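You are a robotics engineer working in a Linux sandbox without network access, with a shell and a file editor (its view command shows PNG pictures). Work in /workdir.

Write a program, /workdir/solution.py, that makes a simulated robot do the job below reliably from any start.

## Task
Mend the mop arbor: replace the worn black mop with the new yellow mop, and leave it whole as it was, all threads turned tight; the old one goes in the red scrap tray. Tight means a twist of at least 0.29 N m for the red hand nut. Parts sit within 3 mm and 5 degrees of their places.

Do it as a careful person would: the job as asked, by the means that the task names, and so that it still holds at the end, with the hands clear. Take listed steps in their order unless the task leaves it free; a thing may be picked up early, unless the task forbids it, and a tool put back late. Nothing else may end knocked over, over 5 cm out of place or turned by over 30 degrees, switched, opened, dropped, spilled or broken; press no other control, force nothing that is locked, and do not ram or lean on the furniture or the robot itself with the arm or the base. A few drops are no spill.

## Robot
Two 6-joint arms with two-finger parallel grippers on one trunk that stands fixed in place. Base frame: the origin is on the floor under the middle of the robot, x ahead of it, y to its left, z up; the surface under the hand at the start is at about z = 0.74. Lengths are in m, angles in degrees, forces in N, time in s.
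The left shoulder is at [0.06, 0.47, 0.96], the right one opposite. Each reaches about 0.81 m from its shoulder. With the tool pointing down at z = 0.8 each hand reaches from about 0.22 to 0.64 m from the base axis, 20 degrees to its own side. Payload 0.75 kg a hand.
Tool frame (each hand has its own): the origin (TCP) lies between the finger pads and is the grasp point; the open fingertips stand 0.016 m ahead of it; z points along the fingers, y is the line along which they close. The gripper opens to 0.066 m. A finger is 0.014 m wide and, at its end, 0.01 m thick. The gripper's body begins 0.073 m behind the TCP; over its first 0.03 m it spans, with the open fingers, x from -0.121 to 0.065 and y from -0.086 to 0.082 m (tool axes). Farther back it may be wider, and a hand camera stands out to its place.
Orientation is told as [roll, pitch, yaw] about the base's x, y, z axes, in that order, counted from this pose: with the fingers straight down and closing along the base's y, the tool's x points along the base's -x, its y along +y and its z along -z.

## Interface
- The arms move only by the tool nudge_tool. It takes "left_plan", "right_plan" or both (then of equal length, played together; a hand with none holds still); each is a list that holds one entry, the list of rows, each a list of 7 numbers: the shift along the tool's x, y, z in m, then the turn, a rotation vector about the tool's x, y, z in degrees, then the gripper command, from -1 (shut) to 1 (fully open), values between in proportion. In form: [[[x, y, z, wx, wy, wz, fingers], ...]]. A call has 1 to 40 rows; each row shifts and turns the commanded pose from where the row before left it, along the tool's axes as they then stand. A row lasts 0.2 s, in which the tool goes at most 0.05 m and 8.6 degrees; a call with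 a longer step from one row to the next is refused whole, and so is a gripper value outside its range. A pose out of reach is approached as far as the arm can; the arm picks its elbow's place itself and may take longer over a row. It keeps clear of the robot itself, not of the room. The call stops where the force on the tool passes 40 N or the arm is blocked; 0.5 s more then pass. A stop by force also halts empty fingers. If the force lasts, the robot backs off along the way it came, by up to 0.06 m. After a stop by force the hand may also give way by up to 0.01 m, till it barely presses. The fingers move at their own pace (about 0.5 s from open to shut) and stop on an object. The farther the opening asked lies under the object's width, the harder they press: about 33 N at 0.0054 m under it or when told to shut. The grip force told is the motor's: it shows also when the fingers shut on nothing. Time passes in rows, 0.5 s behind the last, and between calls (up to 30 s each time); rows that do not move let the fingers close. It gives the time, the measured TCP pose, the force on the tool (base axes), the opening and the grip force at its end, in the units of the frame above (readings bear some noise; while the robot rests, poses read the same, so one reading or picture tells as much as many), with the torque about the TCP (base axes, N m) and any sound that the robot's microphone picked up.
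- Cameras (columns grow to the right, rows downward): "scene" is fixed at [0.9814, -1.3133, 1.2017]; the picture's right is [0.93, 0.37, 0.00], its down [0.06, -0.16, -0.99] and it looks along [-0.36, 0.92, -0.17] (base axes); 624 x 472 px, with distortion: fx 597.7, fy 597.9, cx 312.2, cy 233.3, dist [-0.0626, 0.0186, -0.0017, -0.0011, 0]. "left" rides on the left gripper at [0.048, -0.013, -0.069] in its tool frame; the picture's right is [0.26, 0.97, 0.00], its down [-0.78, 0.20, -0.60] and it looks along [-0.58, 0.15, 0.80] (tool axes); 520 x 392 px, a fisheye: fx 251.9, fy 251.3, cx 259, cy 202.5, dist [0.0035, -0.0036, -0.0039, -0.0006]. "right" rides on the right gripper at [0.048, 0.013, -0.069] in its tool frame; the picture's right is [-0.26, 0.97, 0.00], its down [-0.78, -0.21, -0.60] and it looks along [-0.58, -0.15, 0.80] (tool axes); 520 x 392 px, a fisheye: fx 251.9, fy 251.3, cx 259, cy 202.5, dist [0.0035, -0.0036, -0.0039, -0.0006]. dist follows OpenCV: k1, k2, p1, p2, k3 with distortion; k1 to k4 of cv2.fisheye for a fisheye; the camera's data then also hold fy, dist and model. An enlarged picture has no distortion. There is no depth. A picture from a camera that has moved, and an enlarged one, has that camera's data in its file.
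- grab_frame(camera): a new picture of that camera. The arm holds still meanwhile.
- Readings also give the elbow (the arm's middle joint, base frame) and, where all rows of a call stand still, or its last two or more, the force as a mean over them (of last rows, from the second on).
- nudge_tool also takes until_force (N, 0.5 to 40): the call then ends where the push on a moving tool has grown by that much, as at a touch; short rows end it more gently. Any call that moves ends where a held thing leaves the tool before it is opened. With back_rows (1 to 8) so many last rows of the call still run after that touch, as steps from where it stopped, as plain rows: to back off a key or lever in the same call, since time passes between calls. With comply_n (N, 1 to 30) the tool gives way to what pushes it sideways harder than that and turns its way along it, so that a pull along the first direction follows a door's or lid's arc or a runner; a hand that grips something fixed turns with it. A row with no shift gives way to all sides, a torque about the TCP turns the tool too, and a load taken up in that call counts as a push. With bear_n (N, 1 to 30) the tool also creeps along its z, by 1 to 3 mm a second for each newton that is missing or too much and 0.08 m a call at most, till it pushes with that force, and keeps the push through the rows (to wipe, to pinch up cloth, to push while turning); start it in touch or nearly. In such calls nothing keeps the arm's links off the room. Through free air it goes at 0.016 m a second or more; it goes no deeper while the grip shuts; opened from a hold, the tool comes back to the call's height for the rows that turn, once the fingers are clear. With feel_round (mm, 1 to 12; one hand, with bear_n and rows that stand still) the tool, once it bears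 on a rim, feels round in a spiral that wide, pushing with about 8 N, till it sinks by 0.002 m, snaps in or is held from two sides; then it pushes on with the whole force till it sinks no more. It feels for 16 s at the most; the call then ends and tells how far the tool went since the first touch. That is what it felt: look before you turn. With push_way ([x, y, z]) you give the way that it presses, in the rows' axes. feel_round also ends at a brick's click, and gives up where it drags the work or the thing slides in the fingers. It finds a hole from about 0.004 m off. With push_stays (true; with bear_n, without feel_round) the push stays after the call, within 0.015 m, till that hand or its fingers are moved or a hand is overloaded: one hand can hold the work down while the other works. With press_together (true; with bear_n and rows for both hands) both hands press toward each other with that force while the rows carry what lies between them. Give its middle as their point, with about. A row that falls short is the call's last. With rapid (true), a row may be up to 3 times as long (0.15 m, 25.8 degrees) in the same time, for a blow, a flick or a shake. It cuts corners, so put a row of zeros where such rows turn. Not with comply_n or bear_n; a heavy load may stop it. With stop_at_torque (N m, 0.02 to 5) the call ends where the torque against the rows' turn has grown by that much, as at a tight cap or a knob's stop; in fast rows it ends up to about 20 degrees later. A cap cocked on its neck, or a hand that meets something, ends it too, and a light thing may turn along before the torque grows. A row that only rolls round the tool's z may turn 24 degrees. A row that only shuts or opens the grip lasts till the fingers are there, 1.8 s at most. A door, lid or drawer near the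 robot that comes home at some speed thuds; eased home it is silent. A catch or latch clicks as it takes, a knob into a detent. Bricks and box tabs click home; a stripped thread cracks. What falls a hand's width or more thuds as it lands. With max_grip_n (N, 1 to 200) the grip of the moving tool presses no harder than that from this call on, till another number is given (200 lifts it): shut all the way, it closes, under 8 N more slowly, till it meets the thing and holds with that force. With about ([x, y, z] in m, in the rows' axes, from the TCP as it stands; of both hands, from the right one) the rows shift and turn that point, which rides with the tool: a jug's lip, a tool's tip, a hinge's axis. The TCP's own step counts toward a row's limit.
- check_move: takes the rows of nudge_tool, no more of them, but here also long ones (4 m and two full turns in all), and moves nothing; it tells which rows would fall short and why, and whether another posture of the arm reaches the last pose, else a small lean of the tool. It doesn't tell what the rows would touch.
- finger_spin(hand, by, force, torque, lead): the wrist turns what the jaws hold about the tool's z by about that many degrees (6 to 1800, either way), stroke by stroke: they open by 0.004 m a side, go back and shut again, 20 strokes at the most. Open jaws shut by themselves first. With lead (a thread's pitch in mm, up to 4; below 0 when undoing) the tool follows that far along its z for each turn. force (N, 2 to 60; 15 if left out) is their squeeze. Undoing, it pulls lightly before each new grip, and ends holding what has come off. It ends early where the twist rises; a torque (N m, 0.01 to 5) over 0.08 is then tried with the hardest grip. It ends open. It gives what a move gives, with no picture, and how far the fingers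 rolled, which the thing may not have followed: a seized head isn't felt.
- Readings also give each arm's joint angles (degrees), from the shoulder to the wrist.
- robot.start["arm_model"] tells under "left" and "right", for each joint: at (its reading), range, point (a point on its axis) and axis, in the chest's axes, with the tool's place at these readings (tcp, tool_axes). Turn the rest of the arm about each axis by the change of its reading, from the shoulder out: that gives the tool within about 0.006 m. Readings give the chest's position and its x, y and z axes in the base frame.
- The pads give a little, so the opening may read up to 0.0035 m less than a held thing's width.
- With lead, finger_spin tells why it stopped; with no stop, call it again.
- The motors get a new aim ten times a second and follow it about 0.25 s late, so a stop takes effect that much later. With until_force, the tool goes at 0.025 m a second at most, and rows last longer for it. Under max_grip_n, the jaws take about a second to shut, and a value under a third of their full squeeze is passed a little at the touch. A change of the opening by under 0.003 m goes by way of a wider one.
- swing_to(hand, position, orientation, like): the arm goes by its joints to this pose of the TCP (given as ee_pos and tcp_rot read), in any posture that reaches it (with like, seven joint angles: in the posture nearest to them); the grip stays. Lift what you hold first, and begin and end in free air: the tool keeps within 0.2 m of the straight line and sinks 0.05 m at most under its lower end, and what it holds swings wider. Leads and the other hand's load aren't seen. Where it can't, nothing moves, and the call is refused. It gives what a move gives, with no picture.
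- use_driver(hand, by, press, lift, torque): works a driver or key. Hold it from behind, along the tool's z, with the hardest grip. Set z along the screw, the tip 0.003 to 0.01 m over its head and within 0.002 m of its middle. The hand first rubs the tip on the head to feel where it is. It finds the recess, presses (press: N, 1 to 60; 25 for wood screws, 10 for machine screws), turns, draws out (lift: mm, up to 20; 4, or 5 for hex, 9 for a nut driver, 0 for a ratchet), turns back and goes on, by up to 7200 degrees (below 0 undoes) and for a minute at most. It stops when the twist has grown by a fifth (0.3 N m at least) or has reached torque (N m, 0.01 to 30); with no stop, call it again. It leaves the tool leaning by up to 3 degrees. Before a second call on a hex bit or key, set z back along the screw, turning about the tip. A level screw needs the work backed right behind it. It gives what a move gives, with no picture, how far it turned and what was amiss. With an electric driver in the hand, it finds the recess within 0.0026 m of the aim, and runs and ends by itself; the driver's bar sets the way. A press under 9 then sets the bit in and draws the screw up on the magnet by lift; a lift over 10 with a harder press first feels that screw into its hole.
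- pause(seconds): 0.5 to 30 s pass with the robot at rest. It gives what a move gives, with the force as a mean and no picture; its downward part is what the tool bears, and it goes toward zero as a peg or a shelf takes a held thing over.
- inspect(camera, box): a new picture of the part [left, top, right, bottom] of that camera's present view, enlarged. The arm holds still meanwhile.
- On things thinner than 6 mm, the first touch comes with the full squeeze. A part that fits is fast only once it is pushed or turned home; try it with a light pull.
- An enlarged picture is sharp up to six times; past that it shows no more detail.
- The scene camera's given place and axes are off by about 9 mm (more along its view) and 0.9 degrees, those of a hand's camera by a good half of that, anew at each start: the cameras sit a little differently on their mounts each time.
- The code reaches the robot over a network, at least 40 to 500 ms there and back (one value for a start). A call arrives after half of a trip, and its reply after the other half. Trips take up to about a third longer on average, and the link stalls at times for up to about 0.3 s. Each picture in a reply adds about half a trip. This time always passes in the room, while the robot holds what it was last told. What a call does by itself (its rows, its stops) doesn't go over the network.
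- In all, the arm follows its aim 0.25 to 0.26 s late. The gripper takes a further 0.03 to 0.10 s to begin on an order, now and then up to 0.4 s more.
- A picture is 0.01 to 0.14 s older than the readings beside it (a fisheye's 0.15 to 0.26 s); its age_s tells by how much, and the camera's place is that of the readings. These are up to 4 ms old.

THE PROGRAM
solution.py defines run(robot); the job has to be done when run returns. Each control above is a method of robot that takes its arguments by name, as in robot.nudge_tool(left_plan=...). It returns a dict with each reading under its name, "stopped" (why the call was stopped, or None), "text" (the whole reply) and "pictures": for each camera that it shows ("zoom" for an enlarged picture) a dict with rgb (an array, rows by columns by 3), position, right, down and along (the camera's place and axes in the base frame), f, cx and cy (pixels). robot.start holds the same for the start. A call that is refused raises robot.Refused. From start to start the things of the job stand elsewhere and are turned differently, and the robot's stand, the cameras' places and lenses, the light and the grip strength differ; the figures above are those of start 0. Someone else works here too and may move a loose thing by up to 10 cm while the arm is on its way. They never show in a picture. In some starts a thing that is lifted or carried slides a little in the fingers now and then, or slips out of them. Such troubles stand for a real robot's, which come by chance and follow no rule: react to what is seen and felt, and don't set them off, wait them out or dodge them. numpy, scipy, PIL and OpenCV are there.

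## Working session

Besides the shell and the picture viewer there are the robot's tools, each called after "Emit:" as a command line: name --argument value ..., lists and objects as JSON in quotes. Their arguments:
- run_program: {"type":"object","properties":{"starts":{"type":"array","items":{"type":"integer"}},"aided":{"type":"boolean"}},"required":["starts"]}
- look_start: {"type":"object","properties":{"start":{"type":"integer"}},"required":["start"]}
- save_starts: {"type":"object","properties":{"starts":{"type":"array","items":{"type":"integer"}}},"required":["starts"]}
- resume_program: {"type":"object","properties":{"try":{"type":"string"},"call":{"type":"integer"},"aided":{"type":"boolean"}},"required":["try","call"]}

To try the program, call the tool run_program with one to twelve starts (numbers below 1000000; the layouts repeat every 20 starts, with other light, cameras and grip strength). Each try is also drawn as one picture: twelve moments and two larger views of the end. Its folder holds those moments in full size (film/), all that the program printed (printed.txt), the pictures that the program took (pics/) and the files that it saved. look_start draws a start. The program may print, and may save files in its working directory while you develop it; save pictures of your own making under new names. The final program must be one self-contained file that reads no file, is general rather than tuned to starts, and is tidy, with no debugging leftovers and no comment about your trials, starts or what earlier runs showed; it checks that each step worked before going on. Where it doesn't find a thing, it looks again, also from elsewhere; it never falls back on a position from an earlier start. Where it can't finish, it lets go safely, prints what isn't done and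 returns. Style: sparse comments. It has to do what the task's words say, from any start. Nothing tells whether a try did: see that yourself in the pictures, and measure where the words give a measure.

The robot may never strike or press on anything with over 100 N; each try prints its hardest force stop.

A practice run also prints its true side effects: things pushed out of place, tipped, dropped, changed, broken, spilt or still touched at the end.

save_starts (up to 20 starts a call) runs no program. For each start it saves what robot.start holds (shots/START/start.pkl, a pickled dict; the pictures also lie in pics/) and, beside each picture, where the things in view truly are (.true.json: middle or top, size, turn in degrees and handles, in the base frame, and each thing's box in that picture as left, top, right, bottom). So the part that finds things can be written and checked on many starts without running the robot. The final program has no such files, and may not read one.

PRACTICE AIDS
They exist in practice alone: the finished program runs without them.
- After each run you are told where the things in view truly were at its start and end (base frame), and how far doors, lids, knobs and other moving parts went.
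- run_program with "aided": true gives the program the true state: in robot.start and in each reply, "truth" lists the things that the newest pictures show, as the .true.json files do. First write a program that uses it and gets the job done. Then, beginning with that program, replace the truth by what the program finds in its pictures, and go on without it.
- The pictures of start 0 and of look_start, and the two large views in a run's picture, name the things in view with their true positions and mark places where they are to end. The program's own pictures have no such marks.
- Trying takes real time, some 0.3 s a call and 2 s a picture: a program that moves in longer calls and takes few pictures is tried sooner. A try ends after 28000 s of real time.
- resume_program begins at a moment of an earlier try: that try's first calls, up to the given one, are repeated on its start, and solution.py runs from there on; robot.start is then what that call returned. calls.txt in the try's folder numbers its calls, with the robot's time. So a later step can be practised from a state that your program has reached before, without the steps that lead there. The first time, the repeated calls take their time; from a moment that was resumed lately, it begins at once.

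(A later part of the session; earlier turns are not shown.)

```bash
cd /workdir/dev; ls -la; cat mk.sh; cat p0_head.py; cat dbg.py; cat p1_arm.py
```

```text
total 236
drwxr-xr-x 2 agent agent  4096 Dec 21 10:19 .
drwxr-xr-x 8 agent agent  4096 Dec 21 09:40 ..
-rw-r--r-- 1 agent agent  5212 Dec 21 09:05 arm.py
-rw-r--r-- 1 agent agent  1379 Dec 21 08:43 boxfit.py
-rw-r--r-- 1 agent agent   265 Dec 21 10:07 brief.py
-rw-r--r-- 1 agent agent  4688 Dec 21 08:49 cal1.py
-rw-r--r-- 1 agent agent  4562 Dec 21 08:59 cal2.py
-rw-r--r-- 1 agent agent  1526 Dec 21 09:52 dbg.py
-rw-r--r-- 1 agent agent   965 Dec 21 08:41 e1.py
-rw-r--r-- 1 agent agent  1648 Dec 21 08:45 e2.py
-rw-r--r-- 1 agent agent  1194 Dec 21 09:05 e3.py
-rw-r--r-- 1 agent agent   860 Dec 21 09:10 e4.py
-rw-r--r-- 1 agent agent  3585 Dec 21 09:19 e5.py
-rw-r--r-- 1 agent agent  1056 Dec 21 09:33 e6.py
-rw-r--r-- 1 agent agent   425 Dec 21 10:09 e7.py
-rw-r--r-- 1 agent agent  2659 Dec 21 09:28 e_job.py
-rw-r--r-- 1 agent agent  1064 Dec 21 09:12 fing.py
-rw-r--r-- 1 agent agent  1091 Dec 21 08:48 kin.py
-rw-r--r-- 1 agent agent   931 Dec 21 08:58 lag.py
-rw-r--r-- 1 agent agent  1508 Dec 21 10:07 lag2.py
-rw-r--r-- 1 agent agent  2983 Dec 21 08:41 lib0.py
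-rwxr-xr-x 1 agent agent   159 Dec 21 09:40 mk.sh
-rw-r--r-- 1 agent agent   588 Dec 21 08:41 mont.py
-rw-r--r-- 1 agent agent  2981 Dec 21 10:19 p0_head.py
-rw-r--r-- 1 agent agent  6290 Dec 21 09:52 p1_arm.py
-rw-r--r-- 1 agent agent 12458 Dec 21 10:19 p2_view.py
-rw-r--r-- 1 agent agent  3100 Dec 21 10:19 p3_cal.py
-rw-r--r-- 1 agent agent  2285 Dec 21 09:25 p4_map.py
-rw-r--r-- 1 agent agent  8601 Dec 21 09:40 p5_job.py
-rw-r--r-- 1 agent agent   733 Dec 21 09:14 t1.py
-rw-r--r-- 1 agent agent   558 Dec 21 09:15 t2.py
-rw-r--r-- 1 agent agent  1040 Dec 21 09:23 t3.py
-rw-r--r-- 1 agent agent   804 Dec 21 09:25 t4.py
-rw-r--r-- 1 agent agent  1386 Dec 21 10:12 t5.py
-rw-r--r-- 1 agent agent   422 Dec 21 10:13 t6.py
-rw-r--r-- 1 agent agent   899 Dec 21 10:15 t7.py
-rw-r--r-- 1 agent agent  1752 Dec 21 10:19 t8.py
-rw-r--r-- 1 agent agent  2721 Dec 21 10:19 tb.py
-rw-r--r-- 1 agent agent   340 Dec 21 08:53 x0.pkl
-rw-r--r-- 1 agent agent   340 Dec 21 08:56 x3.pkl
-rw-r--r-- 1 agent agent   340 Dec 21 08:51 x8.pkl
-rw-r--r-- 1 agent agent  9384 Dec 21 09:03 z0.pkl
-rw-r--r-- 1 agent agent  9384 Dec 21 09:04 z3.pkl
-rw-r--r-- 1 agent agent  9384 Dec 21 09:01 z8.pkl
#!/bin/sh
cd /workdir/dev && cat p0_head.py dbg.py p1_arm.py p2_view.py p3_cal.py p4_map.py p5_job.py > ../solution.py && python3 -m py_compile ../solution.py
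"""Replace the worn mop on a polishing arbor, using the left arm and its hand camera."""
from dataclasses import dataclass

import cv2
import numpy as np
from scipy.optimize import least_squares
from scipy.spatial.transform import Rotation

X, Y, Z = np.eye(3)
DOWN = np.diag([-1.0, 1.0, -1.0])
TABLE = 0.74
WORK_AREA = ((0.12, -0.15), (0.75, 0.72))
TRAY_WIDTH, TRAY_HEIGHT, TRAY_FLOOR = 0.19, 0.03, 0.004
FULL_GAP = 0.066
TIP = 0.016
PAD = np.array([0.002, 0.0, 0.012])
PALM = 0.073
PITCH, THREAD_LENGTH = 0.0015, 0.006
JOINT_LAG = np.radians([0.22, 0.45, 0.33, 0.2, 0.17, 0.3])
JOINT_SLOP = np.radians([0.06, 0.14, 0.12, 0.2, 0.08, 0.1])
FINGER = np.array([[-0.002, 0.0, 0.016], [0.009, 0.0, 0.016], [0.009, 0.003, 0.016], [-0.002, 0.003, 0.016],
                   [-0.023, 0.004, -0.055], [0.022, 0.004, -0.055], [0.027, 0.006, -0.047], [0.027, 0.027, -0.047],
                   [-0.023, 0.028, -0.055], [0.02, 0.006, -0.075], [0.02, 0.028, -0.075], [-0.02, 0.006, -0.075]])


@dataclass(frozen=True)
class Part:
    """A round part. Heights count from its foot; a rim is (radius, top, bottom)."""
    name: str
    colour: str
    band: tuple
    rims: tuple
    height: float
    grip_width: float
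    grip_level: float

    @property
    def radius(self):
        return max(self.rims[0][0], self.grip_width / 2)


def mop(colour):
    rims = ((0.0697, 0.012, 0.0), (0.0247, 0.022, 0.012), (0.011, 0.022, 0.022))
    return Part(colour + " mop", colour, (0.032, 0.064, 0.012), rims, 0.022, 0.05, 0.012)


BROWN, BLACK, BLUE, WHITE, YELLOW = map(mop, ("brown", "black", "blue", "white", "yellow"))
FLANGE = Part("clamp flange", "steel", (0.025, 0.038, 0.004),
              ((0.04, 0.004, 0.0), (0.022, 0.012, 0.004), (0.011, 0.012, 0.012)), 0.012, 0.044, 0.004)
COLLAR = Part("collar", "brass", (0.012, 0.017, 0.012), ((0.018, 0.012, 0.0), (0.011, 0.012, 0.012)), 0.012, 0.036, 0.0025)
NUT = Part("hand nut", "red", (0.016, 0.023, 0.018), ((0.0145, 0.018, 0.018), (0.011, 0.018, 0.018)), 0.018, 0.051, 0.004)
STACK = (BROWN, BLACK, BLUE, WHITE, FLANGE, COLLAR, NUT)
SEAT = dict(zip(STACK, 0.03 + np.cumsum([0.0] + [part.height for part in STACK[:-1]])))
SEAT[YELLOW] = SEAT[BLACK]
SHAFT_TOP = SEAT[NUT] + 0.02
TOP_MOP = Part("top mop", "white", WHITE.band, WHITE.rims[:1], 0.022, 0.05, 0.012)


class Trouble(Exception):
    """A step did not work out."""


def turn(vector):
    return Rotation.from_rotvec(vector).as_matrix()


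def turn_of(matrix):
    return Rotation.from_matrix(matrix).as_rotvec()


def norm(v):
    return np.linalg.norm(v, axis=-1)


def unit(v):
    return v / np.maximum(norm(v), 1e-12)[..., None]


def at(xy, z):
    return np.array([xy[0], xy[1], z])


def angle(a, b):
    return np.degrees(np.arccos(np.clip(unit(a) @ unit(b), -1, 1)))


def hand_axes(yaw, lean=0.0):
    """Fingers down, yawed; a positive lean swings the fingertips away from the camera's side."""
    return turn(Z * np.radians(yaw)) @ turn(-Y * np.radians(lean)) @ DOWN


import pickle
np.set_printoptions(precision=4, suppress=True, linewidth=200)
LOG=open('out.txt','w',buffering=1)
VLOG=open('views.pkl','wb')
LAST={}
def note(*a):
    print(*[round(float(x),4) if isinstance(x,(float,np.floating)) else x for x in a],file=LOG)
def note_arm(a,t):
    note(t,'t',a.reply['time'],'pos',a.pos,'z',np.degrees(a.rot[:2,2]).round(1),'F',a.force.round(1),'M',a.reply['left_moment'],'gap',a.gap,a.reply['left_grip_force'],'q6',np.degrees(a.joints[5]).round(0),a.reply['stopped'] or '',[l for l in a.reply['text'].split('\n') if not l.startswith(('left_','right_','chest','time','left joints','stopped'))] or '')
def note_view(v,reply,tag=''):
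    d={k:x for k,x in vars(v).items() if k not in('smooth','clear','edges')}
    LAST['truth']=d['truth']=[t for t in reply.get('truth',[]) if 'centre' in t]; d['tag']=tag; d['time']=reply.get('time'); LAST['n']=LAST.get('n',-1)+1
    pickle.dump(d,VLOG); VLOG.flush()
def note_keep(**d):
    pickle.dump(dict(keep=d,n=LAST.get('n')),VLOG); VLOG.flush()
def note_truth(name):
    note('   truth',LAST.get('n'),[(t['centre'],t['yaw'],t['tilt']) for t in LAST.get('truth',[]) if all(w in t['name'] for w in name.split())])
SLOG=open('sends.pkl','wb')
def note_send(a,rows,options,reply):
    if a.side=='left':
        pickle.dump(dict(rows=np.array(rows),options=options,q=a.joints.copy(),pos=a.read_pos,rot=a.read_rot,F=a.force,M=reply['left_moment'],stopped=reply['stopped'],t=reply['time'],gap=a.gap,fingers=a.fingers,text=reply['text']),SLOG); SLOG.flush()
class Arm:
    """One arm. Its pose is the reading corrected by the joint offsets that the camera finds."""

    def __init__(self, robot, side):
        self.robot, self.side = robot, side
        model = robot.start["arm_model"][side]
        chest, axes = np.array(robot.start["chest position"]), np.array(robot.start["chest axes"])
        self.used = [i for i, (low, high) in enumerate(model["range"]) if high > low]
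        self.home = np.radians(model["at"])[self.used]
        self.limits = np.radians(model["range"])[self.used]
        self.points = chest + np.array(model["point"])[self.used] @ axes
        self.spins = unit(np.array(model["axis"])[self.used] @ axes)
        self.home_pos = chest + np.array(model["tcp"]) @ axes
        self.home_rot = Rotation.from_matrix((np.array(model["tool_axes"]) @ axes).T).as_matrix()
        self.shoulder = self.points[1]
        self.offsets = np.zeros(6)
        self.pushed = np.zeros(6)
        self.fingers = 1.0
        self.read(robot.start)

    def forward(self, joints):
        """The tool's place, its axes and the Jacobian."""
        rot, shift, spins, points = np.eye(3), np.zeros(3), [], []
        for step, spin, point in zip(turn(self.spins * (joints - self.home)[:, None]), self.spins, self.points):
            spins.append(rot @ spin)
            points.append(rot @ point + shift)
            shift, rot = shift + rot @ (point - step @ point), rot @ step
        pos = rot @ self.home_pos + shift
        return pos, rot @ self.home_rot, np.vstack([np.cross(spins, pos - np.array(points)).T, np.transpose(spins)])

    def inverse(self, pos, rot, joints):
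        """The joint angles for a pose, or None where it is out of reach."""
        for _ in range(40):
            p, r, jacobian = self.forward(joints)
            miss = np.r_[pos - p, turn_of(rot @ r.T)]
            if norm(miss) < 1e-6:
                return joints
            step = np.linalg.solve(jacobian.T @ jacobian + 1e-7 * np.eye(6), jacobian.T @ miss)
            joints = joints + step * min(1.0, 0.3 / abs(step).max())
        return None

    def read(self, reply):
        side = self.side
        self.reply = reply
        self.read_pos = np.array(reply[side + "_ee_pos"])
        self.read_rot = Rotation.from_euler("xyz", reply[side + "_tcp_rot"], degrees=True).as_matrix() @ DOWN
        coarse = np.radians(reply[side + "_joint angles"])[self.used]
        fine = self.inverse(self.read_pos, self.read_rot, coarse)
        self.joints = coarse if fine is None or abs(fine - coarse).max() > 0.02 else fine
        self.gap = reply[side + "_finger_gap"]
        self.force = np.array(reply.get(side + "_mean force", reply[side + "_force"]))
        self.pos, self.rot, _ = self.forward(self.joints + self.offsets)
        return reply

    def send(self, rows, **options):
        for first in range(0, len(rows), 40):
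            plan = [[float(v) for v in row] + [self.fingers] for row in rows[first:first + 40]]
            reply = self.read(self.robot.nudge_tool(**{self.side + "_plan": [plan]}, **options))
            note_send(self, plan, options, reply)
            if reply["stopped"]:
                self.pushed[:] = 0
                break
        return reply

    def rows_through(self, path):
        """Rows for a list of joint angles, with each joint's friction lag led in advance."""
        joints, rows = self.joints, []
        p, r, _ = self.forward(joints + self.pushed * JOINT_LAG)
        for goal in path:
            self.pushed = np.clip(self.pushed + (goal - joints) / np.radians(0.08), -1, 1)
            joints = goal
            p_next, r_next, _ = self.forward(joints + self.pushed * JOINT_LAG)
            rows.append(np.r_[r.T @ (p_next - p), np.degrees(turn_of(r.T @ r_next))])
            p, r = p_next, r_next
        return rows

    def line(self, pos, rot, stride):
        swing = turn_of(self.rot.T @ rot)
        count = int(max(1, np.ceil(norm(pos - self.pos) / stride), np.ceil(np.degrees(norm(swing)) / 6.0)))
        joints, path = self.joints + self.offsets, []
        for share in np.arange(1, count + 1) / count:
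            joints = self.inverse(self.pos + share * (pos - self.pos), self.rot @ turn(share * swing), joints)
            if joints is None:
                raise Trouble("a pose is out of reach")
            path.append(joints - self.offsets)
        return path

    def move(self, pos, rot=None, stride=0.025, **options):
        return self.send(self.rows_through(self.line(pos, self.rot if rot is None else rot, stride)), **options)

    def settle(self, pos, rot, point=TIP * Z, within=0.0008, height=0.0015, tries=8):
        """Brings a point of the tool home, moving as few of the sticky joints as it can."""
        goal = pos + rot @ point
        for _ in range(tries):
            lever = self.rot @ point
            miss = np.r_[goal - self.pos - lever, turn_of(rot @ self.rot.T)]
            scale = np.array([within, within, height, 0.014, 0.014, 0.05])
            if max(norm(miss[:2]) / within, abs(miss[2]) / height, norm(miss[3:5]) / 0.016) < 1:
                return True
            if norm(miss[:3]) > 0.006 or norm(miss[3:]) > 0.05:
                if self.move(pos, rot, 0.012)["stopped"]:
                    return False
                continue
            jacobian = self.forward(self.joints + self.offsets)[2]
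            jacobian[:3] += np.cross(jacobian[3:].T, lever).T
            best = None
            for choice in range(63, 0, -1):
                free = (choice >> np.arange(6)) % 2 == 1
                step = np.zeros(6)
                step[free] = np.linalg.lstsq(jacobian[:, free] / scale[:, None], miss / scale, rcond=None)[0]
                slop = JOINT_SLOP * free * np.where(step * self.pushed > 0, 1.0, 1.6)
                cost = (((jacobian @ step - miss) / scale) ** 2).sum() + ((jacobian * slop / scale[:, None]) ** 2).sum()
                if best is None or cost < best[0] and abs(step).max() < 0.05:
                    best = cost, step
            self.send(self.rows_through([self.joints + best[1]]) + [np.zeros(6)])
        return False

    def grip(self, gap, **options):
        self.fingers = float(np.clip(2 * gap / FULL_GAP - 1, -1, 1))
        return self.send([np.zeros(6)] * 2, **options)
```

```bash
cd /workdir/dev; cat p2_view.py; cat p3_cal.py
```

```text
class View:
    """A picture of the hand camera, with the arm's joint angles when it was taken."""

    def __init__(self, picture, arm):
        self.rgb, self.joints, self.gap = picture["rgb"], arm.joints.copy(), arm.gap
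        self.focal = np.array([picture["f"], picture["fy"]])
        self.middle = np.array([picture["cx"], picture["cy"]])
        self.fisheye = picture["dist"]
        axes = np.stack([picture["right"], picture["down"], picture["along"]], 1)
        self.mount_pos = arm.read_rot.T @ (picture["position"] - arm.read_pos)
        self.mount_rot = arm.read_rot.T @ Rotation.from_matrix(axes).as_matrix()
        self.prepare()

    def prepare(self):
        self.smooth = cv2.GaussianBlur(self.rgb.astype(np.float32), (0, 0), 0.7)
        light = np.log(self.smooth + 20)
        dx, dy = cv2.Sobel(light, -1, 1, 0), cv2.Sobel(light, -1, 0, 1)
        strength = (dx * dx + dy * dy).sum(2) + 0.3
        self.edges = np.dstack([(dx * dx - dy * dy).sum(2) / strength, 2 * (dx * dy).sum(2) / strength])

    def place(self, arm, offsets, mount):
        self.tool_pos, self.tool_rot, _ = arm.forward(self.joints + offsets)
        self.pos = self.tool_pos + self.tool_rot @ (self.mount_pos + mount[:3])
        self.rot = self.tool_rot @ turn(mount[3:]) @ self.mount_rot

    def mask(self, margin=3, hidden=()):
        """Marks the pixels that show neither a finger, the lens's border nor the hull of the hidden points."""
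        clear = np.zeros(self.rgb.shape[:2], np.float32)
        clear[2:-2, 2:-2] = 1
        rows, columns = np.indices(clear.shape)
        clear[np.hypot(columns - self.middle[0], rows - self.middle[1]) > 0.485 * clear.shape[1]] = 0
        fingers = [((FINGER + [0, self.gap / 2, 0]) * [1, side, 1]) @ self.tool_rot.T + self.tool_pos for side in (1, -1)]
        for corners in fingers + list(hidden):
            edges = corners[:, None, None] + (corners[None, :, None] - corners[:, None, None]) * np.linspace(0, 1, 6)[:, None]
            cv2.fillConvexPoly(clear, cv2.convexHull(self.project(edges.reshape(-1, 3)).astype(np.int32)), 0)
        self.clear = cv2.erode(clear, np.ones((2 * margin + 1, 2 * margin + 1)))

    def bend(self, theta):
        square = theta * theta
        k1, k2, k3, k4 = self.fisheye
        return theta * (1 + square * (k1 + square * (k2 + square * (k3 + square * k4))))

    def project(self, points):
        local = (points - self.pos) @ self.rot
        aside = np.hypot(local[..., 0], local[..., 1]) + 1e-9
        theta = np.minimum(np.arctan2(aside, local[..., 2]), 1.5)
        return local[..., :2] * (self.bend(theta) / aside)[..., None] * self.focal + self.middle

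    def sight(self, pixels):
        """Directions in the camera's own axes."""
        flat = (pixels - self.middle) / self.focal
        theta = bent = np.minimum(norm(flat), 1.3)
        for _ in range(5):
            theta = theta + bent - self.bend(theta)
        return np.concatenate([unit(flat) * np.sin(theta)[..., None], np.cos(theta)[..., None]], -1)

    def sample(self, pixels, image=None):
        pixels = pixels.astype(np.float32)
        return (cv2.remap(self.smooth if image is None else image, pixels, None, cv2.INTER_LINEAR),
                cv2.remap(self.clear, pixels, None, cv2.INTER_LINEAR) > 0.99)

    def from_above(self, grid, z):
        """The picture laid out on a level plane, and which of its cells are seen."""
        return self.sample(self.project(np.dstack([grid, np.full(grid.shape[:2], z)])))


def make_grid(low, high, cell):
    return np.stack(np.meshgrid(np.arange(low[0], high[0], cell), np.arange(low[1], high[1], cell), indexing="ij"), -1)


def table_colour(view):
    rgb, seen = view.from_above(make_grid(*WORK_AREA, 0.006), TABLE)
    rgb = rgb[seen]
    rgb = rgb[(rgb.min(1) > 0.7 * rgb.max(1)) & (rgb.min(1) > 70)]
    return np.median(rgb, 0) if len(rgb) > 50 else np.full(3, 160.0)


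def colour_share(rgb, colour):
    """How well each pixel has that colour, from 0 to 1. The table's colour is (1, 1, 1)."""
    r, g, b = np.moveaxis(rgb + 0.02, -1, 0)
    top, low = np.maximum(np.maximum(r, g), b), np.minimum(np.minimum(r, g), b)

    def over(value, limit, width):
        return np.clip((value - limit) / width + 0.5, 0, 1)

    if colour == "red":
        return over(1 - g / r, 0.25, 0.2) * over(b / g, 0.68, 0.2) * over(r, 0.3, 0.1)
    if colour == "yellow":
        return over(1 - b / g, 0.35, 0.2) * over(g / r, 0.7, 0.08) * over(r, 0.5, 0.2)
    if colour == "brass":
        return over(1 - b / g, 0.2, 0.2) * over(g / r, 0.55, 0.1) * over(r / g, 0.97, 0.05)
    if colour == "brown":
        return over(1 - b / g, 0.3, 0.2) * over(r / g, 1.4, 0.15) * over(r, 0.25, 0.1)
    if colour == "blue":
        return over(1 - r / b, 0.35, 0.2) * over(b, 0.3, 0.1)
    if colour == "black":
        return over(-top, -0.4, 0.15) * over(low / top, 0.5, 0.2)
    grey = over(low / top, 0.7, 0.15)
    return grey * over(low, 0.6, 0.2) if colour == "white" else grey


def ring_kernel(inner, outer, cell):
    reach = int(outer / cell) + 2
    offsets = np.stack(np.mgrid[-reach:reach + 1, -reach:reach + 1], -1) * cell
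    r = norm(offsets)
    kernel = np.clip(np.minimum(r - inner, outer - r) / cell + 0.5, 0, 1)
    return (kernel / kernel.sum()).astype(np.float32), np.arctan2(offsets[..., 1], offsets[..., 0]).astype(np.float32)


def spread(image, kernel):
    return cv2.filter2D(image.astype(np.float32), -1, kernel, borderType=cv2.BORDER_CONSTANT)


def colour_map(view, part, grid, foot):
    """How much each cell looks like the middle of a ring of the part's colour."""
    cell = grid[1, 0, 0] - grid[0, 0, 0]
    inner, outer, level = part.band
    rgb, seen = view.from_above(grid, foot + level)
    share = colour_share(rgb / table_colour(view), part.colour) * seen

    def mean(low, high, least):
        kernel = ring_kernel(low, high, cell)[0]
        return spread(share, kernel) / np.maximum(spread(seen, kernel), least)

    score = mean(inner, outer, 0.6)
    if part.colour not in ("white", "steel"):
        score -= 2 * mean(part.radius * 1.25, part.radius * 1.25 + 0.012, 0.2) + mean(-1, inner * 0.5, 0.2)
    return score


def rim_map(view, part, grid, foot):
    """How much each cell looks like the middle of the part's rims."""
    cell = grid[1, 0, 0] - grid[0, 0, 0]
    score = 0
    for radius, level, _ in part.rims:
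        rgb, seen = view.from_above(grid, foot + level)
        seen = cv2.erode(seen.astype(np.float32), np.ones((3, 3)))
        rgb = np.log(rgb + 20)
        dx, dy = cv2.Sobel(rgb, -1, 0, 1), cv2.Sobel(rgb, -1, 1, 0)
        strength = (dx * dx + dy * dy).sum(2) + 0.25
        kernel, way = ring_kernel(radius - cell, radius + cell, cell)
        along = spread(seen * (dx * dx - dy * dy).sum(2) / strength, kernel * np.cos(2 * way))
        across = spread(seen * 2 * (dx * dy).sum(2) / strength, kernel * np.sin(2 * way))
        score = score + (along + across) / np.maximum(spread(seen, kernel), 0.5)
    return score / len(part.rims)


def ring(up, count):
    """Directions all round one axis, or round each of several."""
    turns = np.linspace(0, 2 * np.pi, count, endpoint=False)[:, None]
    first = unit(np.cross([0.01, 1.0, 0.0], up))
    return np.cos(turns) * first[..., None, :] + np.sin(turns) * np.cross(up, first)[..., None, :]


def rim_pixels(view, foot, up, rim, count):
    """The outline of a rim in the picture: its pixels, their normals and their heights on the part."""
    radius, top, bottom = rim
    out, foot, up = ring(up, count), foot[..., None, :], up[..., None, :]
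    level = np.where((out * (view.pos - foot)).sum(-1) > radius, bottom, top)
    points = foot + radius * out + level[..., None] * up
    pixels = view.project(points)
    tangent = unit(view.project(points + 1e-4 * np.roll(out, -count // 4, -2)) - pixels)
    return pixels, tangent[..., ::-1] * [1, -1], level


def rim_support(view, part, feet, ups, blur):
    """For each of many poses, how well the picture's edges run along the part's rims."""
    edges, score = cv2.GaussianBlur(view.edges, (0, 0), blur), 0
    for rim in part.rims:
        pixels, normals, _ = rim_pixels(view, feet, ups, rim, 28)
        found, seen = view.sample(pixels, edges)
        x, y = normals[..., 0], normals[..., 1]
        score = score + (seen * (found[..., 0] * (x * x - y * y) + found[..., 1] * 2 * x * y)).sum(1) / (seen.sum(1) + 6)
    return score / len(part.rims)


def rim_edges(view, part, foot, up, reach):
    """The edges near the part's rims: sight lines, each with its rim's radius and height. Also how many were sought."""
    found, total = [], 0
    width = np.clip(reach * view.focal[0] / norm(foot - view.pos), 2.0, 14.0)
    steps = np.arange(-width - 1, width + 1.01, 0.5)
    for rim in part.rims:
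        pixels, normals, level = rim_pixels(view, foot, up, rim, 72)
        profile, seen = view.sample(pixels[:, None] + steps[:, None] * normals[:, None])
        slope = norm(profile[:, 2:] - profile[:, :-2])
        peak = slope[:, 1:-1].argmax(1) + 1
        before, top, after = (slope[np.arange(len(peak)), peak + i] for i in (-1, 0, 1))
        shift = steps[peak + 1] + 0.25 * (before - after) / np.minimum(before - 2 * top + after, -1e-3)
        good = seen.all(1) & (top > 2.5) & (top >= before) & (top >= after)
        total += seen.all(1).sum()
        sight = view.sight(pixels + shift[:, None] * normals)
        found.append(np.c_[sight, np.full(len(level), rim[0]), level][good])
    return np.vstack(found), total


def rim_misses(view, edges, foot, up):
    """How far each sight line passes from its rim, in pixels."""
    lines = edges[:, :3] @ view.rot.T
    fall = lines @ up
    far = ((foot - view.pos) @ up + edges[:, 4]) / fall
    out = view.pos + far[:, None] * lines - foot - edges[:, 4:5] * up
    slant = np.hypot(1, (unit(out) * lines).sum(1) / fall)
    return (norm(out) - edges[:, 3]) / (far * slant) * view.focal[0]


@dataclass
class Pose:
    foot: np.ndarray
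    up: np.ndarray
    share: float = 0.0

    @property
    def good(self):
        return self.share > 0.5


def fit_part(view, part, foot, up=Z, reach=0.003, rise=0.002, tilt=1e-4):
    """Fits the part's rims to the picture; rise and tilt say how far its height and axis may be off."""
    basis = np.vstack([ring(up, 4)[:2], up])

    def pose(x):
        axis = unit(up + tilt * x[3:] @ basis[:2])
        return foot + part.height * (up - axis) + (x[:3] * [0.01, 0.01, rise]) @ basis, axis

    x = np.zeros(5)
    for width in sorted({reach, max(reach / 2, 0.0008), 0.0008, 0.0005}, reverse=True):
        edges, total = rim_edges(view, part, *pose(x), width)
        if len(edges) < 12:
            return Pose(foot, up)
        x = least_squares(lambda v: np.r_[rim_misses(view, edges, *pose(v)), np.repeat(v, 8) * 0.25], x,
                          loss="cauchy", f_scale=0.5 if width < reach else 1.5, max_nfev=25).x
    limit = max(0.8, 0.0004 * view.focal[0] / norm(foot - view.pos))
    count = (abs(rim_misses(view, edges, *pose(x))) < limit).sum()
    return Pose(*pose(x), count / max(total, 30 * len(part.rims)))


def locate(view, part, guess, aside, rise, tilt, count=1200):
    """Searches round a guessed pose. The limits are in metres and degrees."""
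    random = np.random.default_rng(0)
    basis = np.vstack([ring(guess.up, 4)[:2], guess.up])
    top = guess.foot + part.height * guess.up
    sight = unit(top - view.pos)
    # Height is sought along the line of sight, where it changes the picture least.
    ways = np.vstack([basis[:2], sight / min(sight @ guess.up, -0.3)])
    limits = np.array([aside, aside, rise, np.radians(tilt), np.radians(tilt)])

    def poses(x):
        ups = unit(guess.up + x[..., 3:] @ basis[:2])
        return top + x[..., :3] @ ways - part.height * ups, ups

    pixel = norm(top - view.pos) / view.focal[0]
    x = random.uniform(-1, 1, (2 * count, 5)) * limits
    x[:count // 2] *= 0.35
    for blur, scatter in ((2.2, 0.22), (1.5, 0.12), (1.0, 0.06), (0.7, 0.03), (0.5, 0)):
        score = rim_support(view, part, *poses(x), blur) - 0.01 * ((x / limits) ** 2).sum(1)
        best = x[np.argsort(-score)[:24]]
        jitter = scatter * limits
        jitter[:2] = np.minimum(jitter[:2], blur * pixel)
        x = np.repeat(best, count // 48, 0) + random.normal(size=(count // 48 * 24, 5)) * jitter
    return fit_part(view, part, *poses(best[0]), 0.001, rise / 2, np.radians(tilt) / 2)
def spot(view, part, foot, least=0.65):
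    """The rough place of a coloured part, or None."""
    grid = make_grid(*WORK_AREA, 0.002)
    score = colour_map(view, part, grid, foot)
    if score.max() < least:
        return None
    near = norm(grid - grid[np.unravel_index(score.argmax(), score.shape)]) < 0.02
    return grid[near & (score > score.max() - 0.04)].mean(0)


def calibrate(arm, views):
    """Finds the joint offsets, the camera's mount, the table's height and the arbor's and new mop's places."""
    spreads = np.r_[np.radians([0.01, 2, 2, 2, 2, 2]), np.full(3, 0.005), np.radians([0.5, 0.5, 0.5]), 0.005]

    def apply(x):
        values = x[:13] * spreads
        for view in views:
            view.place(arm, values[:6], values[6:12])
        table = TABLE + values[12]
        arbor, new = x[13:15] / 100, x[15:17] / 100
        return {NUT: at(arbor, table + SEAT[NUT]), TOP_MOP: at(arbor, table + SEAT[WHITE]), YELLOW: at(new, table)}

    apply(np.zeros(17))
    sights, places = [], {NUT: [], YELLOW: []}
    for view in views:
        view.mask(10)
        for part, foot in ((NUT, TABLE + SEAT[NUT]), (YELLOW, TABLE)):
            place = spot(view, part, foot)
            if place is not None:
                places[part].append(place)
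                sights.append((view, part, view.sight(view.project(at(place, foot + part.band[2])))))
    if len(places[NUT]) < 4 or len(places[YELLOW]) < 2:
        raise Trouble("the arbor and the new mop were not seen well enough")

    def rough(x):
        feet = apply(x)
        misses = [(unit(feet[part] + part.band[2] * Z - view.pos) - view.rot @ sight) * 100 for view, part, sight in sights]
        return np.r_[np.concatenate(misses), x[:13] * 0.5]

    x = np.r_[np.zeros(13), np.median(places[NUT], 0) * 100, np.median(places[YELLOW], 0) * 100]
    for scale in (3.0, 0.7):
        x = least_squares(rough, x, loss="cauchy", f_scale=scale, max_nfev=30).x

    def fine(x):
        feet = apply(x)
        misses = [rim_misses(view, edges, feet[part], Z) for view, part, edges in rims]
        return np.r_[np.concatenate(misses), np.repeat(x[:13], 16) * 0.25]

    rims = []
    for part, foot in apply(x).items():
        for view in views:
            view.mask()
            fit = fit_part(view, part, foot, reach=0.005, rise=0.004, tilt=0.01)
            if fit.good and norm(fit.foot - foot) < 0.012:
                rims.append((view, part, rim_edges(view, part, fit.foot, fit.up, 0.0005)[0]))
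    if len(rims) < 10:
        raise Trouble("the arbor and the new mop were not seen well enough")
    for scale in (2.0, 0.5):
        x = least_squares(fine, x, loss="cauchy", f_scale=scale, max_nfev=20).x
    if np.median(abs(fine(x))) > 0.8:
        raise Trouble("the pictures do not agree with each other")
    values, feet = x[:13] * spreads, apply(x)
    note("calibrated", len(sights), len(rims), np.median(abs(fine(x))), np.degrees(values[:6]), values[6:9] * 1000, np.degrees(values[9:12]), feet[NUT], feet[YELLOW])
    return values[:6], values[6:12], feet[YELLOW][2], feet[NUT][:2], feet[YELLOW][:2]
```

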